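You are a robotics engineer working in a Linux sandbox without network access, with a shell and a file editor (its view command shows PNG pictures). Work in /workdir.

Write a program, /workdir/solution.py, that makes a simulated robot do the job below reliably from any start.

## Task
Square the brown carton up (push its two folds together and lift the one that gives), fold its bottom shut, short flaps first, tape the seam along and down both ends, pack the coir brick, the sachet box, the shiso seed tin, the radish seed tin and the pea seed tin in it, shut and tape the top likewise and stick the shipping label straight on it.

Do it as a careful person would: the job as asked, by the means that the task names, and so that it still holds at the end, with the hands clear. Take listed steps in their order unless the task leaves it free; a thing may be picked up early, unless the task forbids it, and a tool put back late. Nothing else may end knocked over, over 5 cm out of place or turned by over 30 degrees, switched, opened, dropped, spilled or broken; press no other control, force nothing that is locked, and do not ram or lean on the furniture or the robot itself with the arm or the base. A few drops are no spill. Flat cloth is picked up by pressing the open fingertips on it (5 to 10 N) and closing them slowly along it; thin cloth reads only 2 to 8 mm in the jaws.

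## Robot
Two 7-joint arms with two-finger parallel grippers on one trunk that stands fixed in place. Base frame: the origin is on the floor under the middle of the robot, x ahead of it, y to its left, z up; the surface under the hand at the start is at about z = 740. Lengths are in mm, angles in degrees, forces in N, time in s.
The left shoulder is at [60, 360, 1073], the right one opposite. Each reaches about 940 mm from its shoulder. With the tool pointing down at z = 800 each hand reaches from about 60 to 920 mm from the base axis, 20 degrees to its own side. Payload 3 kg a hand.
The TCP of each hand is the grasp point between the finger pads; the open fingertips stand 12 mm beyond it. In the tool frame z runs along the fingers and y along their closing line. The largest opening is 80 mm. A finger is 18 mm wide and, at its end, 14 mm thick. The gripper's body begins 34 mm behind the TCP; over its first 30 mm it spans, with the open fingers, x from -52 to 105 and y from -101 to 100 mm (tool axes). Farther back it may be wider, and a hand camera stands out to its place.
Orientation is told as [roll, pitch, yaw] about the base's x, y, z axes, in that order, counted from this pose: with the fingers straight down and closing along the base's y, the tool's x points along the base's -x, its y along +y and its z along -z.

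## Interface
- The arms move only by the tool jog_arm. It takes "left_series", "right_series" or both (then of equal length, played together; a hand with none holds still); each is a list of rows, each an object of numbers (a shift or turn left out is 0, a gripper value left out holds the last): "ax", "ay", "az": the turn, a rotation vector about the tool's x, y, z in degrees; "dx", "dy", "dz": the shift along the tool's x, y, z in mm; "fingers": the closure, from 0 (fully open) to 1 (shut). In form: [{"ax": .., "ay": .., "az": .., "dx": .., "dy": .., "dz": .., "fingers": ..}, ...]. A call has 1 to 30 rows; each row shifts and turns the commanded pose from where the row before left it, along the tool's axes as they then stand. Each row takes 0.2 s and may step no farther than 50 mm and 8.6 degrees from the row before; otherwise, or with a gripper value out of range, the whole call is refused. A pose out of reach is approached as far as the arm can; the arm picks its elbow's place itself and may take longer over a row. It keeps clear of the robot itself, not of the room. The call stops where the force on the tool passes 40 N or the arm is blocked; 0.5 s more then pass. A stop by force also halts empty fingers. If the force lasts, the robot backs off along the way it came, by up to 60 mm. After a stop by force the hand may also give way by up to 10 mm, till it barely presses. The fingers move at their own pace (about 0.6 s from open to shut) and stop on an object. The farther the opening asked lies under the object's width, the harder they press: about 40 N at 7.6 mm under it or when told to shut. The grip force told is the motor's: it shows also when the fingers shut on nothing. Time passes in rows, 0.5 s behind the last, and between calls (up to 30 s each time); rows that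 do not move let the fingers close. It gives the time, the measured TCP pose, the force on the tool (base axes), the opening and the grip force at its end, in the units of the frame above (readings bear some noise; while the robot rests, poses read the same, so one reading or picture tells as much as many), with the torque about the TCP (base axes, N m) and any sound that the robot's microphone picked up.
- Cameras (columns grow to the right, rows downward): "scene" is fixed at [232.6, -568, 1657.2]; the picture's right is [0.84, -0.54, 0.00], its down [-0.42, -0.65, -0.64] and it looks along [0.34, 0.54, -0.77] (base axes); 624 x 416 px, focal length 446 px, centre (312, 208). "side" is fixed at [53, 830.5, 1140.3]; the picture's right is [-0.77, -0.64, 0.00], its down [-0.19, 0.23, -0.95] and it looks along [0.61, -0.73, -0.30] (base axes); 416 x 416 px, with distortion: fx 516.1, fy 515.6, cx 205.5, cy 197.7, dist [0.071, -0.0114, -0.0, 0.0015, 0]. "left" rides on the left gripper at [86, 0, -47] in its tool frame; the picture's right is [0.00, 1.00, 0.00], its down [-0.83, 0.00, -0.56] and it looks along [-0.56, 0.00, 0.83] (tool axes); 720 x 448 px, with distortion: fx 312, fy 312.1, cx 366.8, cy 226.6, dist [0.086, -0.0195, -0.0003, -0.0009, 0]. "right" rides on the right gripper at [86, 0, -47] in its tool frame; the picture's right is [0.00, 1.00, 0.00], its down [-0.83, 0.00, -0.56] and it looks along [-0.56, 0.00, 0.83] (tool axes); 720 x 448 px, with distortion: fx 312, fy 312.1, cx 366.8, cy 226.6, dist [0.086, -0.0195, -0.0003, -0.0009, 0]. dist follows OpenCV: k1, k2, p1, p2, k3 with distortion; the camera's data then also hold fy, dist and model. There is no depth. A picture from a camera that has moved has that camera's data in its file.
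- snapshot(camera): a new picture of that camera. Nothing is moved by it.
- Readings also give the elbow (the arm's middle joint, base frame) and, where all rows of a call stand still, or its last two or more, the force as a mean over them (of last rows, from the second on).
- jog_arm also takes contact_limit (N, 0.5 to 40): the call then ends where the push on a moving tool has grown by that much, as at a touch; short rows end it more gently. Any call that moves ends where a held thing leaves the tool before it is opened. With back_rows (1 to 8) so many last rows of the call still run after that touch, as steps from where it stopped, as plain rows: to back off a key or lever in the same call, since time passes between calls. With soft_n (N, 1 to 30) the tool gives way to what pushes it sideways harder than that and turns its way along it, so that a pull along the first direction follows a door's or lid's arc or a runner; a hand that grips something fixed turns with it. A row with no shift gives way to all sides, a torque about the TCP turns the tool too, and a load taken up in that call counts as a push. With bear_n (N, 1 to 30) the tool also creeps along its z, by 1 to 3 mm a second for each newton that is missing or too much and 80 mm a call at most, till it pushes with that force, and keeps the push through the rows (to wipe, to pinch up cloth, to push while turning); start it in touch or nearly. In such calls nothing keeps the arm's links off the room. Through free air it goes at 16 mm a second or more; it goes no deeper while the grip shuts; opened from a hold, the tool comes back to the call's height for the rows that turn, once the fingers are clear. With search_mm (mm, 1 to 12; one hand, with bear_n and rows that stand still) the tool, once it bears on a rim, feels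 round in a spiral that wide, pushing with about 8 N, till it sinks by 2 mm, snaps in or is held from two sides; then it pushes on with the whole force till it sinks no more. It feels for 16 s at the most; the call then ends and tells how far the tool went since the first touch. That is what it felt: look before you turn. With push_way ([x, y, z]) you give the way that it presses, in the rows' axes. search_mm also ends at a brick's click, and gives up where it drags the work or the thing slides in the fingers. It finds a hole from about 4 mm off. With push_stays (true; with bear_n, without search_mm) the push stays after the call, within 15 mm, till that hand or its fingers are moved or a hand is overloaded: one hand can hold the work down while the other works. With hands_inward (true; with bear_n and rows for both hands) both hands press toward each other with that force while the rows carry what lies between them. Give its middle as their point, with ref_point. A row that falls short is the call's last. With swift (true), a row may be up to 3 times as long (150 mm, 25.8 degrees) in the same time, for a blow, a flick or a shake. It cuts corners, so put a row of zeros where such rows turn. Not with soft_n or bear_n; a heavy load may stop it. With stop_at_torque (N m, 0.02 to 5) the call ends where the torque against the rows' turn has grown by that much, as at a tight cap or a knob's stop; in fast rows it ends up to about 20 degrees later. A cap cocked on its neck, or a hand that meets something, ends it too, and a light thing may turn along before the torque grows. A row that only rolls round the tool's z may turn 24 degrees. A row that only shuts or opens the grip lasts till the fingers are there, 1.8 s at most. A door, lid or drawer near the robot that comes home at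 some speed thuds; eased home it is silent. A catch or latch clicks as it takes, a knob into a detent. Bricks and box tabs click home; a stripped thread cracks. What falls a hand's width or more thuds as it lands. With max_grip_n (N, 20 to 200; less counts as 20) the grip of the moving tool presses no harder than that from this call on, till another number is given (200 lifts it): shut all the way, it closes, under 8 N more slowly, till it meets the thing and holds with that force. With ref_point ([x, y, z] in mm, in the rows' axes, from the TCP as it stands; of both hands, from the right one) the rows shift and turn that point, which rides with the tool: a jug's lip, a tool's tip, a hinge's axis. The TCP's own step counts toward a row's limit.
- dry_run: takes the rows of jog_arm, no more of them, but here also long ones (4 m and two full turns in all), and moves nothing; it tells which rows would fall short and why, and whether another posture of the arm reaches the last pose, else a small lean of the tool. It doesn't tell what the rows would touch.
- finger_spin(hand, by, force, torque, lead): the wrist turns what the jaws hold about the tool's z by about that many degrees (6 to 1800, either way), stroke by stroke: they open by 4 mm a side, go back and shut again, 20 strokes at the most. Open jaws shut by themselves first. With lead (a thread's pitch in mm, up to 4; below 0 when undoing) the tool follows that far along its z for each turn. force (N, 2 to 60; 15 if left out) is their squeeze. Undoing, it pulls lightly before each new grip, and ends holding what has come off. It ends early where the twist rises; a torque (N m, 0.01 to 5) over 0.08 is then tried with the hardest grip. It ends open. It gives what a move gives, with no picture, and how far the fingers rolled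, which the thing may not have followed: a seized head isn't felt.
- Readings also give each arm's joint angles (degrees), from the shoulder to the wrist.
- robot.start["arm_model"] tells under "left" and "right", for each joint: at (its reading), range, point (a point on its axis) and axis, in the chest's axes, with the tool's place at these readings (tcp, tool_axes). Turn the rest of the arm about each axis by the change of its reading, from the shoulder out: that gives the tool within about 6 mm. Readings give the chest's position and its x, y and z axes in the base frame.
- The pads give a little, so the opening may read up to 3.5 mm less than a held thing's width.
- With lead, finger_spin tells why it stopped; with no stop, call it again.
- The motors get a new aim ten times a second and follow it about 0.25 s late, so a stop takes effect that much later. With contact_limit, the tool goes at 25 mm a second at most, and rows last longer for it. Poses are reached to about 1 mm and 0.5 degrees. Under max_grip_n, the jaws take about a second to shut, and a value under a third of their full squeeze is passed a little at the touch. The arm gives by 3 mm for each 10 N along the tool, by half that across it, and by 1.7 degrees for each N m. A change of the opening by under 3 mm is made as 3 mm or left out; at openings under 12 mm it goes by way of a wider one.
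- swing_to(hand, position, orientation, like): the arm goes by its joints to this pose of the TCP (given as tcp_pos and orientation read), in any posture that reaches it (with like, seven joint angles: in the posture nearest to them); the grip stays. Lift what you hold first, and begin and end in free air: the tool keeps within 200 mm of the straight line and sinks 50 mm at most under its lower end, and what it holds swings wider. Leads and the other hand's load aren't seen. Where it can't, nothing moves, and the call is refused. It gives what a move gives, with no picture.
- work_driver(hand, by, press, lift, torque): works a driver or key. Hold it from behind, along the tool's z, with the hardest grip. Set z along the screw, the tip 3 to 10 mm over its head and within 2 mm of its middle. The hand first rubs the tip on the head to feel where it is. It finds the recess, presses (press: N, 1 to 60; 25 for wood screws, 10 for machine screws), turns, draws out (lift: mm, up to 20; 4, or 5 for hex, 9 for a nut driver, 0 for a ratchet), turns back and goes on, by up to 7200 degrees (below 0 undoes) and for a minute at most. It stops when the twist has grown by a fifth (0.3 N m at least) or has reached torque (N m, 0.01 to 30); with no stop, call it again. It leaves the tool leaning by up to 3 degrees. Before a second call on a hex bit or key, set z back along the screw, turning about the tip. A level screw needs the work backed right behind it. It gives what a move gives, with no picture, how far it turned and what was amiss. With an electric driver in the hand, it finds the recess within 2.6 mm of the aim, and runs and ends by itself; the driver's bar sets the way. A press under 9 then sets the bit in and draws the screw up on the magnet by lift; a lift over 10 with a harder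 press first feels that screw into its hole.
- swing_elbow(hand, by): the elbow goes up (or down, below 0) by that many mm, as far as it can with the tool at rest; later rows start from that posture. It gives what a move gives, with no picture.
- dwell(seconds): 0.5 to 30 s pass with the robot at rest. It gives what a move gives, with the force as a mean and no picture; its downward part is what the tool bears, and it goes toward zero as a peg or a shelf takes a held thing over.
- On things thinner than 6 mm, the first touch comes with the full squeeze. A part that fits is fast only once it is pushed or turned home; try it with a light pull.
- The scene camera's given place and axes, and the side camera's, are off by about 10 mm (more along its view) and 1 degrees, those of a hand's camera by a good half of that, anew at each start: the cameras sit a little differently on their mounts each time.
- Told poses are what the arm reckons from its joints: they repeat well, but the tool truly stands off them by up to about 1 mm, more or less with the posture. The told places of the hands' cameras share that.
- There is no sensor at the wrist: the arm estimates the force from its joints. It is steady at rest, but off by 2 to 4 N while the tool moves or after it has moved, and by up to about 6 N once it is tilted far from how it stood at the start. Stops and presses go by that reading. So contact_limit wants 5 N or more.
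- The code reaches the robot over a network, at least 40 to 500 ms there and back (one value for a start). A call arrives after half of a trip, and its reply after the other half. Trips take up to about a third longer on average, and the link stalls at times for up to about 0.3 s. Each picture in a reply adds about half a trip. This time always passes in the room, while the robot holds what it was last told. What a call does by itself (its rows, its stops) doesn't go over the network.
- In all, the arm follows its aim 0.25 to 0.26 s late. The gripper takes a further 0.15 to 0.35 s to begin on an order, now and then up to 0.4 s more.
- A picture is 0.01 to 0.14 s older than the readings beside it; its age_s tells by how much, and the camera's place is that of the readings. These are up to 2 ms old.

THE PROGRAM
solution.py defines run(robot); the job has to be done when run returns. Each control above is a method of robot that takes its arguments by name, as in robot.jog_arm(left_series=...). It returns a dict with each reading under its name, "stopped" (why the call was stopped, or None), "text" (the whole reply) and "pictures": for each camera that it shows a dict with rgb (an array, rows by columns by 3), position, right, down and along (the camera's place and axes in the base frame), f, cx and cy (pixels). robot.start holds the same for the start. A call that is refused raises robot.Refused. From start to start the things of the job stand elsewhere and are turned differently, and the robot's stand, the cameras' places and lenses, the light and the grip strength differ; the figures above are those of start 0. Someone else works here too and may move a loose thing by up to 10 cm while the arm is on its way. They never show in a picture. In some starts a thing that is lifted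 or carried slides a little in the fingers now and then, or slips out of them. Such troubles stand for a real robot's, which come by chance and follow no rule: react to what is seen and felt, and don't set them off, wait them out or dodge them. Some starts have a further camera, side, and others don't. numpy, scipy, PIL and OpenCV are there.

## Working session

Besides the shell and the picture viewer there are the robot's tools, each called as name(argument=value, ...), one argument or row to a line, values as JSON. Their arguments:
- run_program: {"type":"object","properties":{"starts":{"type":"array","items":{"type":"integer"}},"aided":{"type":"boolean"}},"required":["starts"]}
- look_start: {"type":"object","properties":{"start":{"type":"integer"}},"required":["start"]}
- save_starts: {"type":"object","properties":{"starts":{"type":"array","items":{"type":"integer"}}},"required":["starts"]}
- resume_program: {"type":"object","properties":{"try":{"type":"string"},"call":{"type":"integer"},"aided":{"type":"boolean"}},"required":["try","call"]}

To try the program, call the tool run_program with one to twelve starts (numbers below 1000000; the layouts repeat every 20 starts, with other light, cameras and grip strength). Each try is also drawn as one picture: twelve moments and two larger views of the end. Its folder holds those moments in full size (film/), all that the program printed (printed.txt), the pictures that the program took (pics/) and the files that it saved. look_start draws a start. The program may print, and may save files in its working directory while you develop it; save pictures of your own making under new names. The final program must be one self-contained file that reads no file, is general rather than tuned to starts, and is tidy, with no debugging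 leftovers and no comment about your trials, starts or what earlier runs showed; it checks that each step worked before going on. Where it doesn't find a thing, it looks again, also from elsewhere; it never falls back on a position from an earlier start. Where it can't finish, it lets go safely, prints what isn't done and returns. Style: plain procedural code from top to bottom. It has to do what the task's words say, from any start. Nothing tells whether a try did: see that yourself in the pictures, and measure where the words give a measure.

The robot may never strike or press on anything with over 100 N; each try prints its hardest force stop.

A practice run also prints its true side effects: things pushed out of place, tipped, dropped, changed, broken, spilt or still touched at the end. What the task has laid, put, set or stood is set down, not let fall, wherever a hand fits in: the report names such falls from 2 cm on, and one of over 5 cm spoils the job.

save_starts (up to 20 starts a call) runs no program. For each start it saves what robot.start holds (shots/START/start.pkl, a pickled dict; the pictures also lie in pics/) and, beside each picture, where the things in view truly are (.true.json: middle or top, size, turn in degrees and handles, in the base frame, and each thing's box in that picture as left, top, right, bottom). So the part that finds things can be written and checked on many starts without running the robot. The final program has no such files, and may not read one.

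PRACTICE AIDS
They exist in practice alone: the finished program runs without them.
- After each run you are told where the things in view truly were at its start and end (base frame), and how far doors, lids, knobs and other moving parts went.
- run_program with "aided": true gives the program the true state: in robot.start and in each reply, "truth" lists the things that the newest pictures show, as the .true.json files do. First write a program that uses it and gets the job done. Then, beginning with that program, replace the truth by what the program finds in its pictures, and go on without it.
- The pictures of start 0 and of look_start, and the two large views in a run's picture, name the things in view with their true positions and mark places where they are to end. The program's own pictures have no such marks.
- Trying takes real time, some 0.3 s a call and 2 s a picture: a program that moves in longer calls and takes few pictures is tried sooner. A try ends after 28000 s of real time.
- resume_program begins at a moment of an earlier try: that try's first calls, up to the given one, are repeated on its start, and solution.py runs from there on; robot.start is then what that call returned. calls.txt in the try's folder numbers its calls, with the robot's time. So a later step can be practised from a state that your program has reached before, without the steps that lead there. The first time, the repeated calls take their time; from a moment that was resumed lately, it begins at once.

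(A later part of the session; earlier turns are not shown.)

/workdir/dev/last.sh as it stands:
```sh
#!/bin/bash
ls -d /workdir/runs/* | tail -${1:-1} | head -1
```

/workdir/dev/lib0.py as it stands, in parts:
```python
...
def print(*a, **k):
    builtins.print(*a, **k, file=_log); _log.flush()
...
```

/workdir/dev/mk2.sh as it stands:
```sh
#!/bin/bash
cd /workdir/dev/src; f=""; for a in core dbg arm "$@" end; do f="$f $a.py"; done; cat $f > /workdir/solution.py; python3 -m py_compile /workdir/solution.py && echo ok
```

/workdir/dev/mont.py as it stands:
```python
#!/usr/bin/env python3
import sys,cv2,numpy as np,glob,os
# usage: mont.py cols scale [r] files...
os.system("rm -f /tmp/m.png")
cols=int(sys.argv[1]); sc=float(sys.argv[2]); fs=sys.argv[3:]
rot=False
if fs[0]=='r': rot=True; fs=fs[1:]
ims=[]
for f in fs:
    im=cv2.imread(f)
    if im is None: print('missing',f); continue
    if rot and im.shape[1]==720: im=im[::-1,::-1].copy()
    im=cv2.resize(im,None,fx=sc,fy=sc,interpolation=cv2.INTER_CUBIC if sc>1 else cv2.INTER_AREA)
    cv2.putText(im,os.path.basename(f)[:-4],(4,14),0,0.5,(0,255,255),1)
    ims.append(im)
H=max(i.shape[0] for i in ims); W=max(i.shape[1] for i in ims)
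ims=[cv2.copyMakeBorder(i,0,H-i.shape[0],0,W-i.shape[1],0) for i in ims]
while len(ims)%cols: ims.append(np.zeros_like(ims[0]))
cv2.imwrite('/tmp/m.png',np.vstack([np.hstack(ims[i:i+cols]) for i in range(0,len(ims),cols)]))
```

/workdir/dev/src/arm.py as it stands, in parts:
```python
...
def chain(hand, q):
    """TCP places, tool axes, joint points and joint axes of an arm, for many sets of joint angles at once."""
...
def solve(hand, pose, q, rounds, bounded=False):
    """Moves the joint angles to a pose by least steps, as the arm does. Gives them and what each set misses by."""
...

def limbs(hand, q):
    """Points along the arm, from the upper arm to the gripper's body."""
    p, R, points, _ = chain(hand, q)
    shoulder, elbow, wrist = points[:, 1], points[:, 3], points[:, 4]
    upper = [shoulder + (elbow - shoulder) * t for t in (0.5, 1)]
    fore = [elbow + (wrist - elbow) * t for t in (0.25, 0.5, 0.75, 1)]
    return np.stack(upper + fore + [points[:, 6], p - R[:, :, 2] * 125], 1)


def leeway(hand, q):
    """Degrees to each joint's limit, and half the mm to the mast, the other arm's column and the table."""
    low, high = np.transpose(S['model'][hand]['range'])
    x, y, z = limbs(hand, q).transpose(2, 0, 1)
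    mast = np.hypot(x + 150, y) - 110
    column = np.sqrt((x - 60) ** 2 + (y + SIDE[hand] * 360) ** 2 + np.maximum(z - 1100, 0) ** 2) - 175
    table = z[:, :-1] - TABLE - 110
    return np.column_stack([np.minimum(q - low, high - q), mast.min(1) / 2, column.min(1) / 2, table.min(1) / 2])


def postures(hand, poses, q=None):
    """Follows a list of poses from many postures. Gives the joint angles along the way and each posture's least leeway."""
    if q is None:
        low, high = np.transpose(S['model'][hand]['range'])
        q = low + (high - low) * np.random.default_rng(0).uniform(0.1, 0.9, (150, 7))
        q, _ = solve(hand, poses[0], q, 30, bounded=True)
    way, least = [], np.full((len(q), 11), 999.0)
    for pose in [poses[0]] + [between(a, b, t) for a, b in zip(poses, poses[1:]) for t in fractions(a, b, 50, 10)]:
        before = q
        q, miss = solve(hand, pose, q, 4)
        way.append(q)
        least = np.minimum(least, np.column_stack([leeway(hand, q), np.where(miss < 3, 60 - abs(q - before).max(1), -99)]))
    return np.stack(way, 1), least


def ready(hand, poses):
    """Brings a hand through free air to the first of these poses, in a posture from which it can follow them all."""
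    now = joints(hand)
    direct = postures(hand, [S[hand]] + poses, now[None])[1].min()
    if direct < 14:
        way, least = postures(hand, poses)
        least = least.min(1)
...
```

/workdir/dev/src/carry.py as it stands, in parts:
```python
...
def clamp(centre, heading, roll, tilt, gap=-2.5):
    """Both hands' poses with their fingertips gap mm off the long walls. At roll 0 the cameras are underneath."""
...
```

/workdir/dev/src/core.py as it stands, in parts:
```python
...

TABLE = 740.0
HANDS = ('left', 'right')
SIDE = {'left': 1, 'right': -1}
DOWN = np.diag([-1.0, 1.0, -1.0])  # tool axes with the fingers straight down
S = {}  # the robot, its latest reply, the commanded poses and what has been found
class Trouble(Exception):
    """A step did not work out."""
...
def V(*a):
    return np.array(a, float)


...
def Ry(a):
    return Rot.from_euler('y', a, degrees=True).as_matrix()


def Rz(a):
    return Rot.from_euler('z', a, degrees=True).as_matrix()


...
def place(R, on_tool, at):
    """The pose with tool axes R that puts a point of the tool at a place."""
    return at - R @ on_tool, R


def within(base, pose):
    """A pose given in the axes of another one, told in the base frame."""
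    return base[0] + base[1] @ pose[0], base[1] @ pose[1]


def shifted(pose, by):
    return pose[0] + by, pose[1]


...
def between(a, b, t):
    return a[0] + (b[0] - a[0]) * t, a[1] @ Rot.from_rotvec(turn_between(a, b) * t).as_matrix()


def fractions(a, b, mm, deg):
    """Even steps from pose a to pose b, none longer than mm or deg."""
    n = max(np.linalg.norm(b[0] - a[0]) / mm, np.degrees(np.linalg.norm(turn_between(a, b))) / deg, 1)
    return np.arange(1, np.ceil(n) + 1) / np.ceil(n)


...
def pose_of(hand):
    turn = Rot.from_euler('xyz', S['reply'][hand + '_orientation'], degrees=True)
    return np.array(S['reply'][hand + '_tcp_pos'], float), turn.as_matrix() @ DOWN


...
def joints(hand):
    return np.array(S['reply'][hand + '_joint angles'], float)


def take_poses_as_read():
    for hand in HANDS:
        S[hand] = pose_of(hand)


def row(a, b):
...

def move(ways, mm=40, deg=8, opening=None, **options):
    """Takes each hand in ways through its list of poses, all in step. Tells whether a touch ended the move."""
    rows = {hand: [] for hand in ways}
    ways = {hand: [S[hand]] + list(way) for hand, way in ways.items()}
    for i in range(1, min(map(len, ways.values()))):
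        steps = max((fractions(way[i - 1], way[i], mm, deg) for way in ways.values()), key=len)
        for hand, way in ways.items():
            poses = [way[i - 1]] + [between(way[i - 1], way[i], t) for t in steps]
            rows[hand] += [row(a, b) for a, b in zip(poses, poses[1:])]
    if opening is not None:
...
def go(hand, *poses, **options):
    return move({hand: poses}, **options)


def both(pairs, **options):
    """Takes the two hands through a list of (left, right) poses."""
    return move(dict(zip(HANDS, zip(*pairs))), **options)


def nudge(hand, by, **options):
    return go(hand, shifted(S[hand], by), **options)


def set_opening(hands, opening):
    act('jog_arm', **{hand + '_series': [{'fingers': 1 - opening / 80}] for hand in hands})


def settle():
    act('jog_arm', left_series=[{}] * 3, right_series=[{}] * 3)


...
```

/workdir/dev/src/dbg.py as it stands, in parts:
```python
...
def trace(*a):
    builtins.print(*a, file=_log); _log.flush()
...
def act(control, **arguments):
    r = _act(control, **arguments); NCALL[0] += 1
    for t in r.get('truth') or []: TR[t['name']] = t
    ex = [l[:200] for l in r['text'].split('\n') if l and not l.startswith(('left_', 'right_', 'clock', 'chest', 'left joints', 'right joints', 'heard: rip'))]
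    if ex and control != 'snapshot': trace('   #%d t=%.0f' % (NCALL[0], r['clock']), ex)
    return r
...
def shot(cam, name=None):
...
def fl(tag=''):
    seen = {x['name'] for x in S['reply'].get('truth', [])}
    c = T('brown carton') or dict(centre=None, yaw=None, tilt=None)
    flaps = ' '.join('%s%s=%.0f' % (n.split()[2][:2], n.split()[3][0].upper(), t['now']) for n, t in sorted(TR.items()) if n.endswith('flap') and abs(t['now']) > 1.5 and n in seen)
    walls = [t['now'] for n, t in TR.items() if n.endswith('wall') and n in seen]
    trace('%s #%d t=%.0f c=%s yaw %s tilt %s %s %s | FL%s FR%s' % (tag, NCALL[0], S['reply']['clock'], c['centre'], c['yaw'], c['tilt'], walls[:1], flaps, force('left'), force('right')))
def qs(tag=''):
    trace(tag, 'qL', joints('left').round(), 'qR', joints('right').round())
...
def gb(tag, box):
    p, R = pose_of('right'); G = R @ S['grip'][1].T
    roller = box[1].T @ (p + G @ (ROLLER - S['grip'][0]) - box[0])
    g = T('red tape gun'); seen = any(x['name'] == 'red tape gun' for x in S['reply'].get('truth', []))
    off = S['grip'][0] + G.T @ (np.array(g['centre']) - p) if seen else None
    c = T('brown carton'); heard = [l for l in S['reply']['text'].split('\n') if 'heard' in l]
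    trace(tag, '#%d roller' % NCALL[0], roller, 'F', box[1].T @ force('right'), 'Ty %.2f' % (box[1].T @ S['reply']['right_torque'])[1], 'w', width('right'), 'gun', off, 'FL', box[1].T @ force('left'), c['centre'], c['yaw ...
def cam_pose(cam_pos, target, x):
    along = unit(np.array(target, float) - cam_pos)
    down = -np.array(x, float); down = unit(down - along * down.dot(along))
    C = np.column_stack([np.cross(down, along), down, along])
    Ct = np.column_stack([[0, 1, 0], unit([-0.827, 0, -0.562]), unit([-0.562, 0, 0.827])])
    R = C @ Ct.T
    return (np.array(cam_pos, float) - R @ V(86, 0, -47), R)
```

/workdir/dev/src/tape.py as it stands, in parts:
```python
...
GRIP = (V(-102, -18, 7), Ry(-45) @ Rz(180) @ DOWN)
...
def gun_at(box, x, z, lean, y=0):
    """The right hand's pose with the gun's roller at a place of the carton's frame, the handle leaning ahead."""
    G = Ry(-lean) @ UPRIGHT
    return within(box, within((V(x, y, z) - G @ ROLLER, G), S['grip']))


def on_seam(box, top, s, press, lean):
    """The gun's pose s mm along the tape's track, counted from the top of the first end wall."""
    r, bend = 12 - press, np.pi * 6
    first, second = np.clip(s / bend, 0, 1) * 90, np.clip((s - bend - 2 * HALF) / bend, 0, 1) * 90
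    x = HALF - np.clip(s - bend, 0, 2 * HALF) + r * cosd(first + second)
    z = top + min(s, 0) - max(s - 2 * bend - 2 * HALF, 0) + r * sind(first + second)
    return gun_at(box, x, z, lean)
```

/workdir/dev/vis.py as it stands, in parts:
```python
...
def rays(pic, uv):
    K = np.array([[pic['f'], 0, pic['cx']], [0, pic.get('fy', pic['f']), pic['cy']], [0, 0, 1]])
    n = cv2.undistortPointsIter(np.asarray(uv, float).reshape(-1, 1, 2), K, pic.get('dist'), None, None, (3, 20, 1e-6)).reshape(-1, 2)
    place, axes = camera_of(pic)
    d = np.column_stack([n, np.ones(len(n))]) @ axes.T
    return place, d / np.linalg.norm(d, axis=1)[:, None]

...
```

```bash
cd /workdir/dev; d=$(./last.sh); echo $d; cat $d/log.txt | cut -c1-260; cat $d/printed.txt | tail -15; ./mont.py 2 1 r $d/u0.png $d/u1.png
```

```text
/workdir/runs/051_start16
   #1 t=369 ['the left wrist leant on something, up to 4 N', 'stops so far: 1, the hardest at 40 N']
   #3 t=372 ['the left wrist leant on something, up to 5 N', 'stops so far: 1, the hardest at 40 N']
[[[  60.3  359.8 1073. ]
  [  60.3  359.8 1073. ]
  [ 190.5  462.2 1342.2]
  [ 261.6  425.9 1321.6]
  [ 632.3  296.  1322.8]
  [ 632.3  296.  1322.8]
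  [ 668.2  223.2 1210.5]]] (array([ 629.1,  190.3, 1124.6]), array([[ 0.7,  0.6, -0.4],
       [ 0.6, -0.8, -0.3],
       [-0.5,  0. , -0.9]]))
```

View /tmp/m.png

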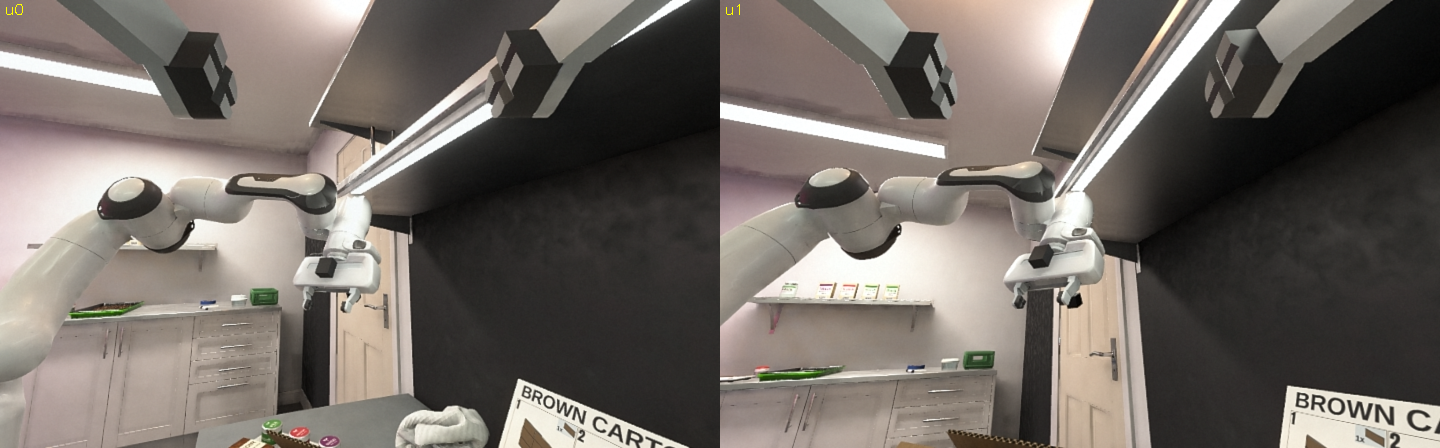

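```bash
cd /workdir/dev; python3 - <<'EOF'
import pickle, numpy as np
from vis import *
np.set_printoptions(precision=0,suppress=True)
P=[pickle.load(open('../runs/051_start16/u%d.pkl'%i,'rb')) for i in (0,1)]
def line(pts):
    A=[];b=[]
    for p,q in zip(P,pts):
        o,d=rays(p,[(719-x,447-y) for x,y in q])
        for v in d:
            n=np.array([v[2],-v[0]]); n/=np.linalg.norm(n); A.append(n); b.append(n@o[[0,2]])
        print('  elev', np.degrees(np.arctan2(d[:,2],d[:,0])).round(1), o)
    return np.linalg.lstsq(np.array(A),np.array(b),rcond=None)[0]
print('tube bottom',line([[(358,193),(490,116)],[(360,190),(528,0)]]))
print('housing front',line([[(345,184),(490,62)],[(338,188),(470,0)]]))
print('shelf front',line([[(310,125),(372,0)],[(312,152),(372,0)]]))
print('shelf back',line([[(412,216),(719,130)],[(422,243),(719,100)]]))
EOF
python3 -c "
from PIL import Image
im=Image.open('/workdir/runs/051_start16/u0.png').rotate(180).crop((260,60,520,240)).resize((1040,720),Image.LANCZOS); im.save('/tmp/m.png')"
```

```text
  elev [31. 32.] [ 450. -451. 1201.]
  elev [54. 53.] [ 500. -351. 1050.]
tube bottom [ 745. 1379.]
  elev [37. 40.] [ 450. -451. 1201.]
  elev [60. 60.] [ 500. -351. 1050.]
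housing front [ 705. 1404.]
  elev [64. 65.] [ 450. -451. 1201.]
  elev [73. 74.] [ 500. -351. 1050.]
shelf front [ 700. 1719.]
  elev [15. 16.] [ 450. -451. 1201.]
  elev [28. 28.] [ 500. -351. 1050.]
shelf back [1152. 1398.]
```

View /tmp/m.png

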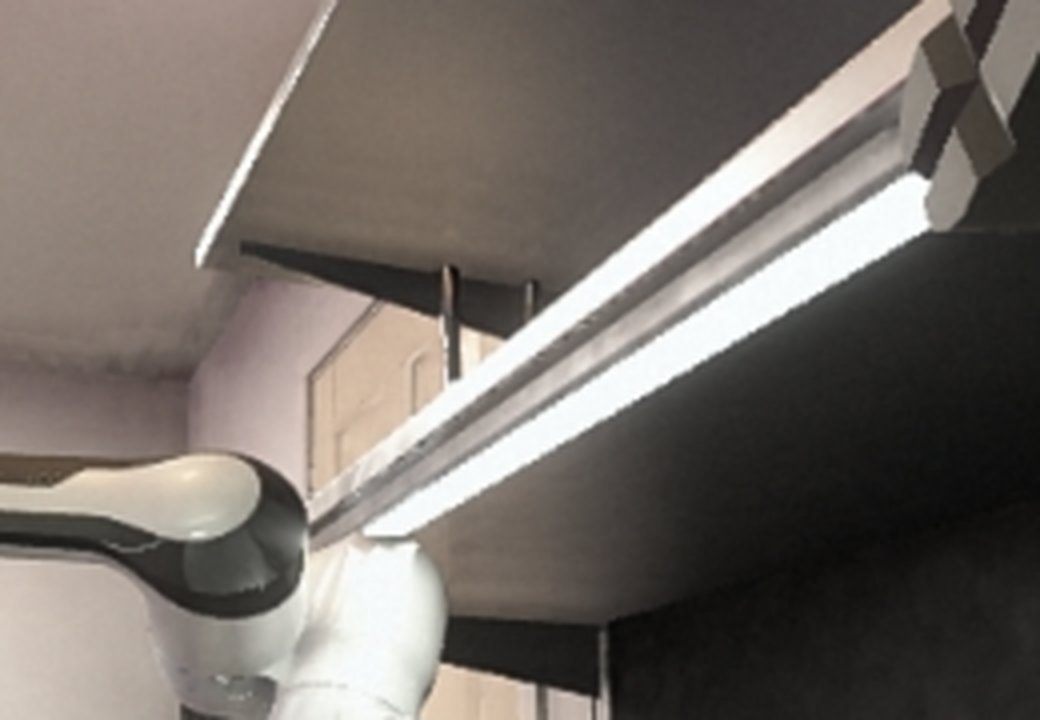

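```bash
cd /workdir/dev/src; cat > t4.py <<'EOF'
def trial():
    go('left', (V(300, 520, 1000), DOWN))
    go('right', (V(330, -300, 1050), DOWN))
    for i, p in enumerate((V(300, -300, 1050), V(280, -300, 1330), V(450, -300, 1050))):
        ready('right', [cam_pose(p, V(p[0] + 330, 300, 1380), V(0, 0, -1))]); shot('right', 'u%d' % i)
EOF
../mk2.sh carry tape t4
```

```text
ok
```

run_program(
  starts=[7,10],
  aided=true,
)

```text
start 7: the program ran to its end; ended at 17 s after 8 calls; force stops 0; side effects: none; picture: runs/052_start7/film.png
truly, at the start (base frame, mm): brown carton middle [410.0, 105.0, 742.0], turned -90.0 degrees; coir brick middle [385.0, 419.0, 763.0], turned 76.0 degrees; brown carton inside top [365.0, 105.0, 818.0], turned -90.0 degrees; sachet box middle [519.0, 379.0, 761.0], turned 69.0 degrees; shiso seed tin middle [567.0, 463.0, 766.0], turned 65.0 degrees; radish seed tin middle [479.0, 489.0, 766.0], turned 75.0 degrees; pea seed tin middle [391.0, 515.0, 766.0], turned 85.0 degrees; shipping label middle [472.0, -400.0, 815.0], turned -90.0 degrees; brown carton back top flap middle [499.0, -45.0, 751.0], turned to 0.0 degrees (shut 90.0, open 0.0); brown carton front top flap middle [499.0, 105.0, 742.0], turned to 0.0 degrees (shut 90.0, open 0.0); brown carton left top flap middle [495.0, 140.0, 748.0], turned to 0.0 degrees (shut 90.0, open 0.0); brown carton back wall middle [410.0, -45.0, 751.0], turned to 178.0 degrees (shut 90.0, open 0.0); brown carton left wall middle [410.0, 140.0, 748.0], turned to 2.0 degrees (shut 90.0, open 0.0); brown carton right wall middle [410.0, -80.0, 744.0], turned to 2.0 degrees (shut 90.0, open 0.0); picking board middle [465.0, 443.0, 743.0], turned 73.0 degrees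; brown carton back bottom flap middle [321.0, -45.0, 751.0], turned to 0.0 degrees (shut 90.0, open 0.0)
truly, at the end (base frame, mm): brown carton middle [410.0, 105.0, 742.0], turned -90.0 degrees; coir brick middle [385.0, 419.0, 763.0], turned 76.0 degrees; brown carton inside top [365.0, 105.0, 818.0], turned -90.0 degrees; sachet box middle [519.0, 379.0, 761.0], turned 69.0 degrees; shiso seed tin middle [567.0, 463.0, 766.0], turned 65.0 degrees; radish seed tin middle [479.0, 489.0, 766.0], turned 75.0 degrees; pea seed tin middle [391.0, 515.0, 766.0], turned 85.0 degrees; shipping label middle [472.0, -400.0, 815.0], turned -90.0 degrees; picking board middle [465.0, 443.0, 743.0], turned 73.0 degrees; red tape gun middle [455.0, -250.0, 769.0], turned 10.0 degrees; label feeder middle [505.0, -400.0, 777.0], turned -90.0 degrees; carton leaflet middle [735.0, -190.0, 873.0], turned -90.0 degrees; drip tray middle [739.0, -265.0, 1438.0], turned 0.0 degrees; brown carton right wall middle [410.0, -80.0, 744.0], turned to 2.0 degrees (shut 90.0, open 0.0); brown carton back top flap middle [499.0, -45.0, 751.0], turned to 0.0 degrees (shut 90.0, open 0.0); brown carton back wall middle [410.0, -45.0, 751.0], turned to 178.0 degrees (shut 90.0, open 0.0)
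truly, parts that move: brown carton back top flap turns from 90 (shut) to 0 (open) degrees: 0 at the start, 0 to 0 on the way, 0 at the end; brown carton front top flap turns from 90 (shut) to 0 (open) degrees: 0 at the start, 0 to 0 on the way, 0 at the end; brown carton left top flap turns from 90 (shut) to 0 (open) degrees: 0 at the start, 0 to 0 on the way, 0 at the end; brown carton back wall turns from 90 (shut) to 0 (open) degrees: 178 at the start, 178 to 178 on the way, 178 at the end; brown carton left wall turns from 90 (shut) to 0 (open) degrees: 2 at the start, 2 to 2 on the way, 2 at the end; brown carton right wall turns from 90 (shut) to 0 (open) degrees: 2 at the start, 2 to 2 on the way, 2 at the end; brown carton back bottom flap turns from 90 (shut) to 0 (open) degrees: 0 at the start, 0 to 0 on the way, 0 at the end; brown carton right bottom flap turns from 90 (shut) to 0 (open) degrees: -0 at the start, -0 to -0 on the way, -0 at the end

start 10: the program ran to its end; ended at 17 s after 8 calls; force stops 0; side effects: none; picture: runs/052_start10/film.png
truly, at the start (base frame, mm): brown carton middle [648.0, 204.0, 742.0], turned -78.0 degrees; coir brick middle [548.0, 431.0, 763.0], turned 103.0 degrees; brown carton inside top [604.0, 195.0, 818.0], turned -78.0 degrees; sachet box middle [686.0, 456.0, 761.0], turned 96.0 degrees; shiso seed tin middle [691.0, 553.0, 766.0], turned 92.0 degrees; radish seed tin middle [600.0, 536.0, 766.0], turned 102.0 degrees; pea seed tin middle [510.0, 520.0, 766.0], turned 112.0 degrees; shipping label middle [700.0, -362.0, 815.0], turned -85.0 degrees; brown carton back bottom flap middle [592.0, 39.0, 751.0], turned to 0.0 degrees (shut 90.0, open 0.0); brown carton right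 bottom flap middle [603.0, 6.0, 744.0], turned to -0.0 degrees (shut 90.0, open 0.0); brown carton front bottom flap middle [561.0, 186.0, 742.0], turned to 0.0 degrees (shut 90.0, open 0.0); brown carton back wall middle [679.0, 58.0, 751.0], turned to 178.0 degrees (shut 90.0, open 0.0); brown carton left bottom flap middle [557.0, 221.0, 748.0], turned to 0.0 degrees (shut 90.0, open 0.0); red tape gun middle [620.0, -154.0, 769.0], turned 10.0 degrees; brown carton left wall middle [640.0, 239.0, 748.0], turned to 2.0 degrees (shut 90.0, open 0.0); brown carton back top flap middle [766.0, 76.0, 751.0], turned to 0.0 degrees (shut 90.0, open 0.0)
truly, at the end (base frame, mm): brown carton middle [648.0, 204.0, 742.0], turned -78.0 degrees; coir brick middle [548.0, 431.0, 763.0], turned 103.0 degrees; brown carton inside top [604.0, 195.0, 818.0], turned -78.0 degrees; sachet box middle [686.0, 456.0, 761.0], turned 96.0 degrees; shiso seed tin middle [691.0, 553.0, 766.0], turned 92.0 degrees; radish seed tin middle [600.0, 536.0, 766.0], turned 102.0 degrees; pea seed tin middle [510.0, 520.0, 766.0], turned 112.0 degrees; shipping label middle [700.0, -362.0, 815.0], turned -85.0 degrees; picking board middle [609.0, 489.0, 743.0], turned 100.0 degrees; red tape gun middle [620.0, -154.0, 769.0], turned 10.0 degrees; label feeder middle [733.0, -360.0, 777.0], turned -85.0 degrees
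truly, parts that move: brown carton back bottom flap turns from 90 (shut) to 0 (open) degrees: 0 at the start, 0 to 0 on the way, 0 at the end; brown carton right bottom flap turns from 90 (shut) to 0 (open) degrees: -0 at the start, -0 to -0 on the way, -0 at the end; brown carton front bottom flap turns from 90 (shut) to 0 (open) degrees: 0 at the start, 0 to 0 on the way, 0 at the end; brown carton back wall turns from 90 (shut) to 0 (open) degrees: 178 at the start, 178 to 178 on the way, 178 at the end; brown carton left bottom flap turns from 90 (shut) to 0 (open) degrees: 0 at the start, 0 to 0 on the way, 0 at the end; brown carton left wall turns from 90 (shut) to 0 (open) degrees: 2 at the start, 2 to 2 on the way, 2 at the end; brown carton back top flap turns from 90 (shut) to 0 (open) degrees: 0 at the start, 0 to 0 on the way, 0 at the end
```

```bash
cd /workdir/dev; ls ../runs | tail -2; a=$(ls -d ../runs/*_start7 | tail -1); b=$(ls -d ../runs/*_start10 | tail -1); cat $a/log.txt $b/log.txt | cut -c1-200; ./mont.py 3 1 r $a/u0.png $a/u1.png $a/u2.png $b/u0.png $b/u1.png $b/u2.png
```

```text
052_start10
052_start7
ready right direct -18 best 6
swung [ 23.3 -52.1 -10.4 164.7  -8.9  67.2  20.4] -> [  51.9  -65.8  -76.   165.3 -137.3  -26.1   61. ] like [  51.1  -63.6  -76.2  165.9 -133.9  -27.6   57.1] leeway 5
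ready right direct -34 best 33
swung [  51.9  -65.8  -76.   165.3 -137.3  -26.1   61. ] -> [ 54.4 -76.6 -20.4 146.3   0.   51.6 -22.7] like [ 54.9 -77.  -20.5 146.4  -1.1  51.5 -22. ] leeway 22
ready right direct 6 best 16
swung [ 54.4 -76.6 -20.4 146.3   0.   51.6 -22.7] -> [  34.1  -37.3  -34.6  158.4   89.5   45.9 -129.9] like [  35.5  -37.8  -35.8  158.3   88.7   45.  -129.7] leeway 16
ready right direct -18 best 6
swung [ 22.7 -52.4  -9.5 165.   -8.2  67.2  20.1] -> [  52.   -65.7  -76.3  165.4 -137.1  -26.2   60.4] like [  51.2  -63.6  -76.2  165.9 -134.   -27.6   57.1] leeway 5
ready right direct -34 best 33
swung [  52.   -65.7  -76.3  165.4 -137.1  -26.2   60.4] -> [ 53.8 -76.5 -20.  146.3   0.1  51.7 -22.8] like [ 54.9 -77.  -20.5 146.4  -1.1  51.5 -22.1] leeway 22
ready right direct 6 best 16
swung [ 53.8 -76.5 -20.  146.3   0.1  51.7 -22.8] -> [  33.9  -37.1  -34.5  158.4   89.5   46.1 -129.8] like [  35.4  -37.8  -35.8  158.3   88.8   45.1 -129.7] leeway 16
```

View /tmp/m.png

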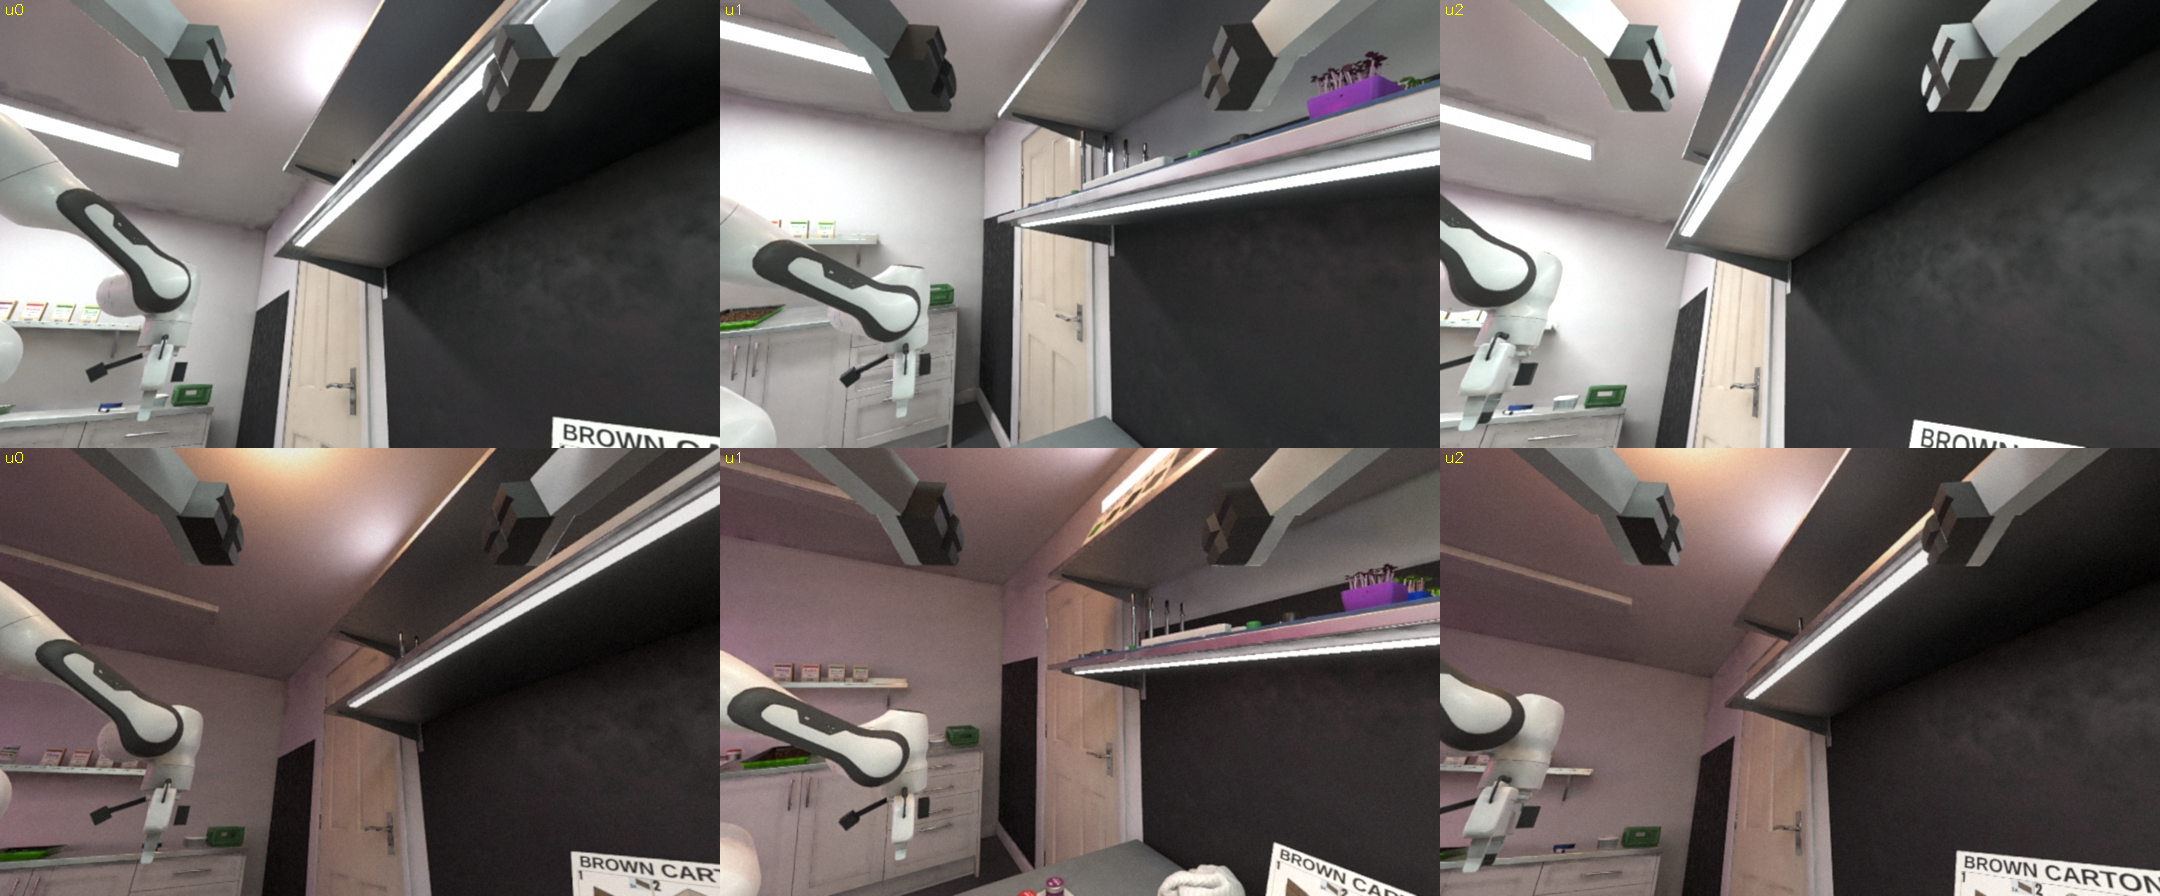

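```bash
cd /workdir/dev; python3 - <<'EOF'
import pickle, numpy as np
from vis import *
np.set_printoptions(precision=0,suppress=True)
def tri(run,pts):
    A=np.zeros((3,3));b=np.zeros(3)
    for i,(x,y) in enumerate(pts):
        p=pickle.load(open('../runs/%s/u%d.pkl'%(run,i),'rb'))
        o,d=rays(p,[(719-x,447-y)]); M=np.eye(3)-np.outer(d[0],d[0]); A+=M; b+=M@o
    return np.linalg.solve(A,b)
print(tri('052_start7',[(276,255),(278,220),(227,246)]),tri('052_start7',[(298,244),(301,224),(246,233)]), tri('052_start7',[(386,267),(392,225),(351,259)]))
print(tri('052_start10',[(326,263),(327,220),(285,258)]),tri('052_start10',[(351,257),(353,224),(307,249)]),tri('052_start10',[(420,275),(423,225),(389,268)]))
EOF
```

```text
[ 555.  688. 1406.] [ 572.  514. 1386.] [ 938.  597. 1397.]
[ 749.  722. 1411.] [ 765.  557. 1389.] [1122.  633. 1400.]
```

```bash
cd /workdir/dev/src; python3 - <<'EOF'
s=open('arm.py').read()
s=s[:s.index('def limbs')]+'''def limbs(hand, q):
    """Centres of balls, about 60 mm in radius, that cover the arm (eight) and the gripper (four)."""
    p, R, points, _ = chain(hand, q)
    shoulder, elbow, wrist = points[:, 1], points[:, 3], points[:, 4]
    upper = [shoulder + (elbow - shoulder) * t for t in (0.5, 1)]
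    fore = [elbow + (wrist - elbow) * t for t in (0.25, 0.5, 0.75, 1)]
    tool = [p + R @ V(*at) for at in ((0, 0, -240), (0, 0, -150), (0, 55, -70), (0, -55, -70), (60, 0, -65), (0, 0, -35))]
    return np.stack(upper + fore + tool, 1)


def leeway(hand, q):
    """Degrees to each joint's limit, then half the mm to the mast, the other arm's column, the table and the shelf."""
    low, high = np.transpose(S['model'][hand]['range'])
    x, y, z = limbs(hand, q).transpose(2, 0, 1)
    mast = np.hypot(x + 150, y) - 110
    column = np.sqrt((x - 60) ** 2 + (y + SIDE[hand] * 360) ** 2 + np.maximum(z - 1100, 0) ** 2) - 170
    table = np.minimum(z[:, :6].min(1) - 110, z[:, 6:8].min(1) - 85) - TABLE
    shelf = np.hypot(np.maximum(S['shelf'] - x, 0), np.maximum(SHELF_HEIGHT - z, 0)) - 62
    return np.column_stack([np.minimum(q - low, high - q), np.column_stack([mast.min(1), column.min(1), table, shelf.min(1)]) / 2])


def postures(hand, poses, q=None):
    """Follows a list of poses from many postures. Gives the joint angles along the way and each posture's least leeway."""
    if q is None:
        low, high = np.transpose(S['model'][hand]['range'])
        q = low + (high - low) * np.random.default_rng(0).uniform(0.1, 0.9, (200, 7))
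        q, _ = solve(hand, poses[0], q, 30, bounded=True)
    way, least = [], np.full((len(q), 12), 999.0)
    for pose in [poses[0]] + [between(a, b, t) for a, b in zip(poses, poses[1:]) for t in fractions(a, b, 50, 10)]:
        before = q
        q, miss = solve(hand, pose, q, 4)
        way.append(q)
        least = np.minimum(least, np.column_stack([leeway(hand, q), np.where(miss < 3, 60 - abs(q - before).max(1), -99)]))
    return np.stack(way, 1), least


def swing_leeway(hand, start, ends):
    """The least leeway on the way by the joints from one posture to each of many."""
    other = HANDS[hand == 'left']
    others = limbs(other, joints(other)[None])[0]
    line = chain(hand, start[None])[0], chain(hand, ends)[0]
    least = np.full(len(ends), 999.0)
    for t in np.linspace(0, 1, 17)[1:-1]:
        q = start + (ends - start) * t
        balls, tcp = limbs(hand, q), chain(hand, q)[0]
        things = np.hypot(np.maximum(np.hypot(*(balls[..., :2] - S['centre'][:2]).T).T - 140, 0), np.maximum(balls[..., 2] - 995, 0))
        leaflet = np.hypot(np.maximum(S['shelf'] + 150 - balls[..., 0], 0), np.maximum(balls[..., 2] - 1005, 0))
        apart = np.linalg.norm(balls[:, :, None] - others, axis=3).min((1, 2)) - 130
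        stray = 200 - np.linalg.norm(tcp - line[0] - (line[1] - line[0]) * t, axis=1)
        sink = tcp[:, 2] - np.minimum(line[0][:, 2], line[1][:, 2]) + 70
        room = np.minimum.reduce([things.min(1) - 50, leaflet.min(1) - 50, balls[..., 2].min(1) - 880, apart, stray, sink]) / 2
        least = np.minimum.reduce([least, room, leeway(hand, q)[:, 7:].min(1)])
    return least


def ready(hand, poses, again=True):
    """Brings a hand through free air to the first of these poses, in a posture from which it can follow them all."""
    now = joints(hand)
    direct = postures(hand, [S[hand]] + poses, now[None])[1]
    trace('ready', hand, 'direct %.0f/%s' % (direct.min(), LIMITS[direct.argmin()]))
    direct = direct.min()
    if direct < 12:
        way, least = postures(hand, poses)
        trace('   best %.0f/%s' % (least.min(1).max(), LIMITS[least[least.min(1).argmax()].argmin()]))
        along = least.min(1)
        least = np.minimum(along, swing_leeway(hand, now, way[:, 0]) + 5)
        if again and max(least.max(), direct) < min(along.max() - 2, 8):
            trace('   retreat', least.max())
            go(hand, (V(370, SIDE[hand] * 400, 1080), S[hand][1]), loose=True)
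            return ready(hand, [(S[hand][0], poses[0][1])] + poses, False) or go(hand, poses[0])
        merit = np.minimum(least, 20) - 0.012 * abs(way[:, 0] - now).sum(1)
        for i in [i for i in np.argsort(-merit) if least[i] > direct + 2][:8]:
            turn = Rot.from_matrix(poses[0][1] @ DOWN).as_euler('xyz', degrees=True)
            try:
                act('swing_to', hand=hand, position=poses[0][0].tolist(), orientation=turn.tolist(), like=way[i, 0].tolist())
            except S['robot'].Refused as e:
                trace('refused', str(e)[:100])
                continue
            trace('   swung', now.round(), '->', joints(hand).round(), 'leeway %.0f' % least[i])
            S[hand] = pose_of(hand)
            if S['reply']['stopped']:
                raise Trouble(S['reply']['stopped'])
            break
    go(hand, poses[0])


def ready_both(pairs):
    for hand, poses in zip(HANDS, zip(*pairs)):
        ready(hand, list(poses))
'''
open('arm.py','w').write(s)
s=open('core.py').read()
s=s.replace("TABLE = 740.0\n","TABLE = 740.0\nSHELF_HEIGHT = 1378.0  # of the lamp under the shelf that overhangs the back of the table\n")
s=s.replace("opening=None, **options):\n    \"\"\"Takes each","opening=None, loose=False, **options):\n    \"\"\"Takes each")
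s=s.replace("""            take_poses_as_read()
            raise Trouble('the %s hand fell short of its aim' % hand)""","""            S[hand] = pose_of(hand)
            if not loose:
                raise Trouble('the %s hand fell short of its aim' % hand)""")
open('core.py','w').write(s)
open('dbg.py','a').write("LIMITS = ['q1', 'q2', 'q3', 'q4', 'q5', 'q6', 'q7', 'ms', 'co', 'tb', 'sh', 'jp']\n")
EOF
cat > t3.py <<'EOF'
def trial():
    shot('side'); fl('start'); qs()
    H = -50
    c, spot = V(555, 90, 866), V(555, -35, 866)
    S['shelf'] = 690; S['centre'] = spot
    both([clamp(spot + V(0, 0, 170), H, 0, 50, 50)]); shot('side')
    box = (V(555, -36, 0), Rz(H)); top = 918.75
    S['grip'] = GRIP
    gun = (V(605, -251, 769), Rz(10))
    pick = within(gun, GRIP)
    way = [shifted(pick, V(-50, -50, 270)), shifted(pick, V(0, 0, 40)), pick, shifted(pick, V(-30, 0, 250)), gun_at(box, 170, top + 20, -55), on_seam(box, top, -45, 0, -55), on_seam(box, top, 0, 0, -55), on_seam(box, top, 30, 0, -25), on_seam(box, top, 200, 0, 15), on_seam(box, top, 245, 0, 40), on_seam(box, top, 265, 0, 65), on_seam(box, top, 315, 0, 65)]
    hold = within(box, place(Ry(-20) @ DOWN, V(9, 0, 12), V(-75, 0, 1020)))
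    go('left', shifted(S['left'], V(-200, 200, 0)))
    ready('right', way); qs('ready')
    go('right', way[1], opening=48)
    trace(go('right', pick, mm=5, contact_limit=6), pose_of('right')[0], pick[0])
    set_opening(['right'], 0); settle(); shot('right', 'g0'); gb('gripped', box)
    nudge('right', V(0, 0, 30), mm=10); gb('lifted', box)
    go('right', *way[3:5], mm=25, deg=6); shot('side', 's0'); gb('over', box); qs()
    ready('left', [hold, shifted(hold, V(0, 0, -110))]); qs()
    go('left', shifted(hold, V(0, 0, 965 - 1020)), opening=64, mm=15)
    go('left', shifted(hold, V(0, 0, 912 - 1020)), mm=5); settle(); shot('side', 's1'); fl('held')
    go('right', on_seam(box, top, -45, -15, -55), mm=15); settle(); gb('near', box); shot('scene', 'c0'); qs()
EOF
../mk2.sh carry tape t3; sed -n '203,208p' ../../runs/050_start16/calls.txt
```

```text
ok
203 361.0 s jog_arm
204 362.4 s jog_arm
205 364.5 s jog_arm
206 364.9 s snapshot
207 366.9 s jog_arm
208 367.3 s snapshot
```

resume_program(
  try="050_start16",
  call=204,
  aided=true,
)

```text
start 16: the program ran to its end; ended at 410 s after 24 calls; force stops 0; side effects: kit carton back bottom is still touched; kit carton front bottom is still touched; kit gun is still touched; picture: runs/053_start16/film.png
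truly, at the start (base frame, mm): brown carton middle [560.0, 105.0, 742.0], turned -90.0 degrees; coir brick middle [514.0, 429.0, 763.0], turned 44.0 degrees; brown carton inside top [515.0, 105.0, 818.0], turned -90.0 degrees; sachet box middle [606.0, 323.0, 761.0], turned 37.0 degrees; shiso seed tin middle [691.0, 368.0, 766.0], turned 33.0 degrees; radish seed tin middle [631.0, 438.0, 766.0], turned 43.0 degrees; pea seed tin middle [571.0, 507.0, 766.0], turned 53.0 degrees; shipping label middle [622.0, -400.0, 815.0], turned -90.0 degrees; brown carton back bottom flap middle [471.0, -45.0, 751.0], turned to 0.0 degrees (shut 90.0, open 0.0); brown carton right bottom flap middle [475.0, -80.0, 744.0], turned to -0.0 degrees (shut 90.0, open 0.0); brown carton back wall middle [560.0, -45.0, 751.0], turned to 178.0 degrees (shut 90.0, open 0.0); brown carton right wall middle [560.0, -80.0, 744.0], turned to 2.0 degrees (shut 90.0, open 0.0); picking board middle [595.0, 406.0, 743.0], turned 41.0 degrees; brown carton back top flap middle [649.0, -45.0, 751.0], turned to 0.0 degrees (shut 90.0, open 0.0); brown carton right top flap middle [645.0, -80.0, 744.0], turned to -0.0 degrees (shut 90.0, open 0.0); brown carton front bottom flap middle [471.0, 105.0, 742.0], turned to 0.0 degrees (shut 90.0, open 0.0)
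truly, at the end (base frame, mm): brown carton middle [615.0, 13.0, 866.0], turned 130.0 degrees; coir brick middle [514.0, 429.0, 763.0], turned 44.0 degrees; brown carton inside top [556.0, -36.0, 911.0], turned 130.0 degrees; sachet box middle [606.0, 323.0, 761.0], turned 37.0 degrees; shiso seed tin middle [691.0, 368.0, 766.0], turned 33.0 degrees; radish seed tin middle [631.0, 438.0, 766.0], turned 43.0 degrees; pea seed tin middle [571.0, 507.0, 766.0], turned 53.0 degrees; shipping label middle [622.0, -400.0, 815.0], turned -90.0 degrees; brown carton right bottom flap middle [508.0, 20.0, 912.0], turned to 91.2 degrees (shut 90.0, open 0.0); brown carton right wall middle [484.0, 50.0, 866.0], turned to 89.7 degrees (shut 90.0, open 0.0); brown carton front bottom flap middle [585.0, -11.0, 917.0], turned to 90.3 degrees (shut 90.0, open 0.0); brown carton back bottom flap middle [526.0, -60.0, 917.0], turned to 90.3 degrees (shut 90.0, open 0.0); brown carton back wall middle [497.0, -85.0, 866.0], turned to 90.3 degrees (shut 90.0, open 0.0); red tape gun middle [747.0, -247.0, 913.0], turned 122.0 degrees; brown carton left bottom flap middle [603.0, -92.0, 913.0], turned to 90.4 degrees (shut 90.0, open 0.0); brown carton right top flap middle [484.0, 49.0, 781.0], turned to 1.1 degrees (shut 90.0, open 0.0)
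truly, parts that move: brown carton back bottom flap turns from 90 (shut) to 0 (open) degrees: 0 at the start, 0 to 90.3 on the way, 90.3 at the end; brown carton right bottom flap turns from 90 (shut) to 0 (open) degrees: -0 at the start, -0 to 91.3 on the way, 91.2 at the end; brown carton back wall turns from 90 (shut) to 0 (open) degrees: 178 at the start, 90 to 178 on the way, 90.3 at the end; brown carton right wall turns from 90 (shut) to 0 (open) degrees: 2 at the start, 2 to 90 on the way, 89.7 at the end; brown carton back top flap turns from 90 (shut) to 0 (open) degrees: 0 at the start, 0 to 0.8 on the way, 0.3 at the end; brown carton right top flap turns from 90 (shut) to 0 (open) degrees: -0 at the start, -0 to 1.2 on the way, 1.1 at the end; brown carton front bottom flap turns from 90 (shut) to 0 (open) degrees: 0 at the start, 0 to 90.3 on the way, 90.3 at the end; brown carton front top flap turns from 90 (shut) to 0 (open) degrees: 0.6 at the start, 0.4 to 0.7 on the way, 0.7 at the end
```

```bash
cd /workdir/dev; d=$(./last.sh); echo $d; cat $d/log.txt | cut -c1-260; cat $d/printed.txt | tail -5; tail -1 $d/calls.txt | cut -c1-80
```

```text
/workdir/runs/053_start16
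start #1 t=362 c=[614.0, 13.0, 866.0] yaw 130.0 tilt 90 [90.3] baB=43 frB=44 leB=90 riB=91 | FL[ 0.9 -1.8 -0.8] FR[-1.2  1.8  2.6]
 qL [ -17.   66.   53.   76.   -5.   79. -114.] qR [ -60.  -43.  102.  150.  144.   40. -114.]
ready right direct -151/q7
   best -14/ms
   swung [-20. -42.  56. 156.  87.  32. -72.] -> [-34. -49.  48. 166.  94.  28. 107.] leeway -14
ready qL [ -95.   20.  102.  128.   12.   83. -132.] qR [-34. -49.  48. 167.  93.  28. 108.]
False [ 506.7 -288.1  776.1] [ 507.7 -286.4  776. ]
gripped #11 roller [311.3  -4.4 768.1] F [-1.   1.2  1.8] Ty 0.13 w 21.9 gun [ 1.7 -0.7  0.3] FL [ 1.1  0.2 -1.2] [614.0, 13.0, 866.0] 130.0 
lifted #12 roller [311.2  -4.8 795.8] F [-2.1  1.4 -3.7] Ty -0.06 w 21.9 gun [  0.1  -1.2 -11.3] FL [ 1.3  0.5 -1.3] [614.0, 13.0, 866.0] 130.0 
over #15 roller [171.2   0.2 937. ] F [-0.5 -0.3 -2.2] Ty -0.28 w 21.9 gun [ -0.3   0.3 -11.9] FL [ 1.  -0.2  0.8] [614.0, 13.0, 866.0] 130.0 
 qL [ -95.   20.  102.  128.   11.   83. -132.] qR [-154.  -57.  116.   78.  110.  109.  -52.]
ready left direct 11/q3
   best 44/q4
   swung [ -95.   20.  102.  128.   11.   83. -132.] -> [-93.   4. 130. 134.   4.  29. -17.] leeway 16
 qL [-93.   4. 130. 134.   4.  29. -17.] qR [-154.  -57.  116.   78.  110.  109.  -52.]
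held #21 t=406 c=[615.0, 13.0, 866.0] yaw 130.0 tilt 90 [89.7] baB=90 frB=90 leB=90 riB=91 | FL[-2.2  2.3 16.5] FR[ 0.8  0.4 -2.3]
near #23 roller [141.1  -1.  873.2] F [-0.7  1.1 -2.1] Ty -0.43 w 21.9 gun [  0.3   0.2 -12.5] FL [-2.6 -0.2 16.4] [615.0, 13.0, 866.0] 130.0 
 qL [-103.  -12.  142.  135.   36.   18.  -41.] qR [-149.  -59.  117.   86.  110.  106.  -59.]
228 409.7 s snapshot
```

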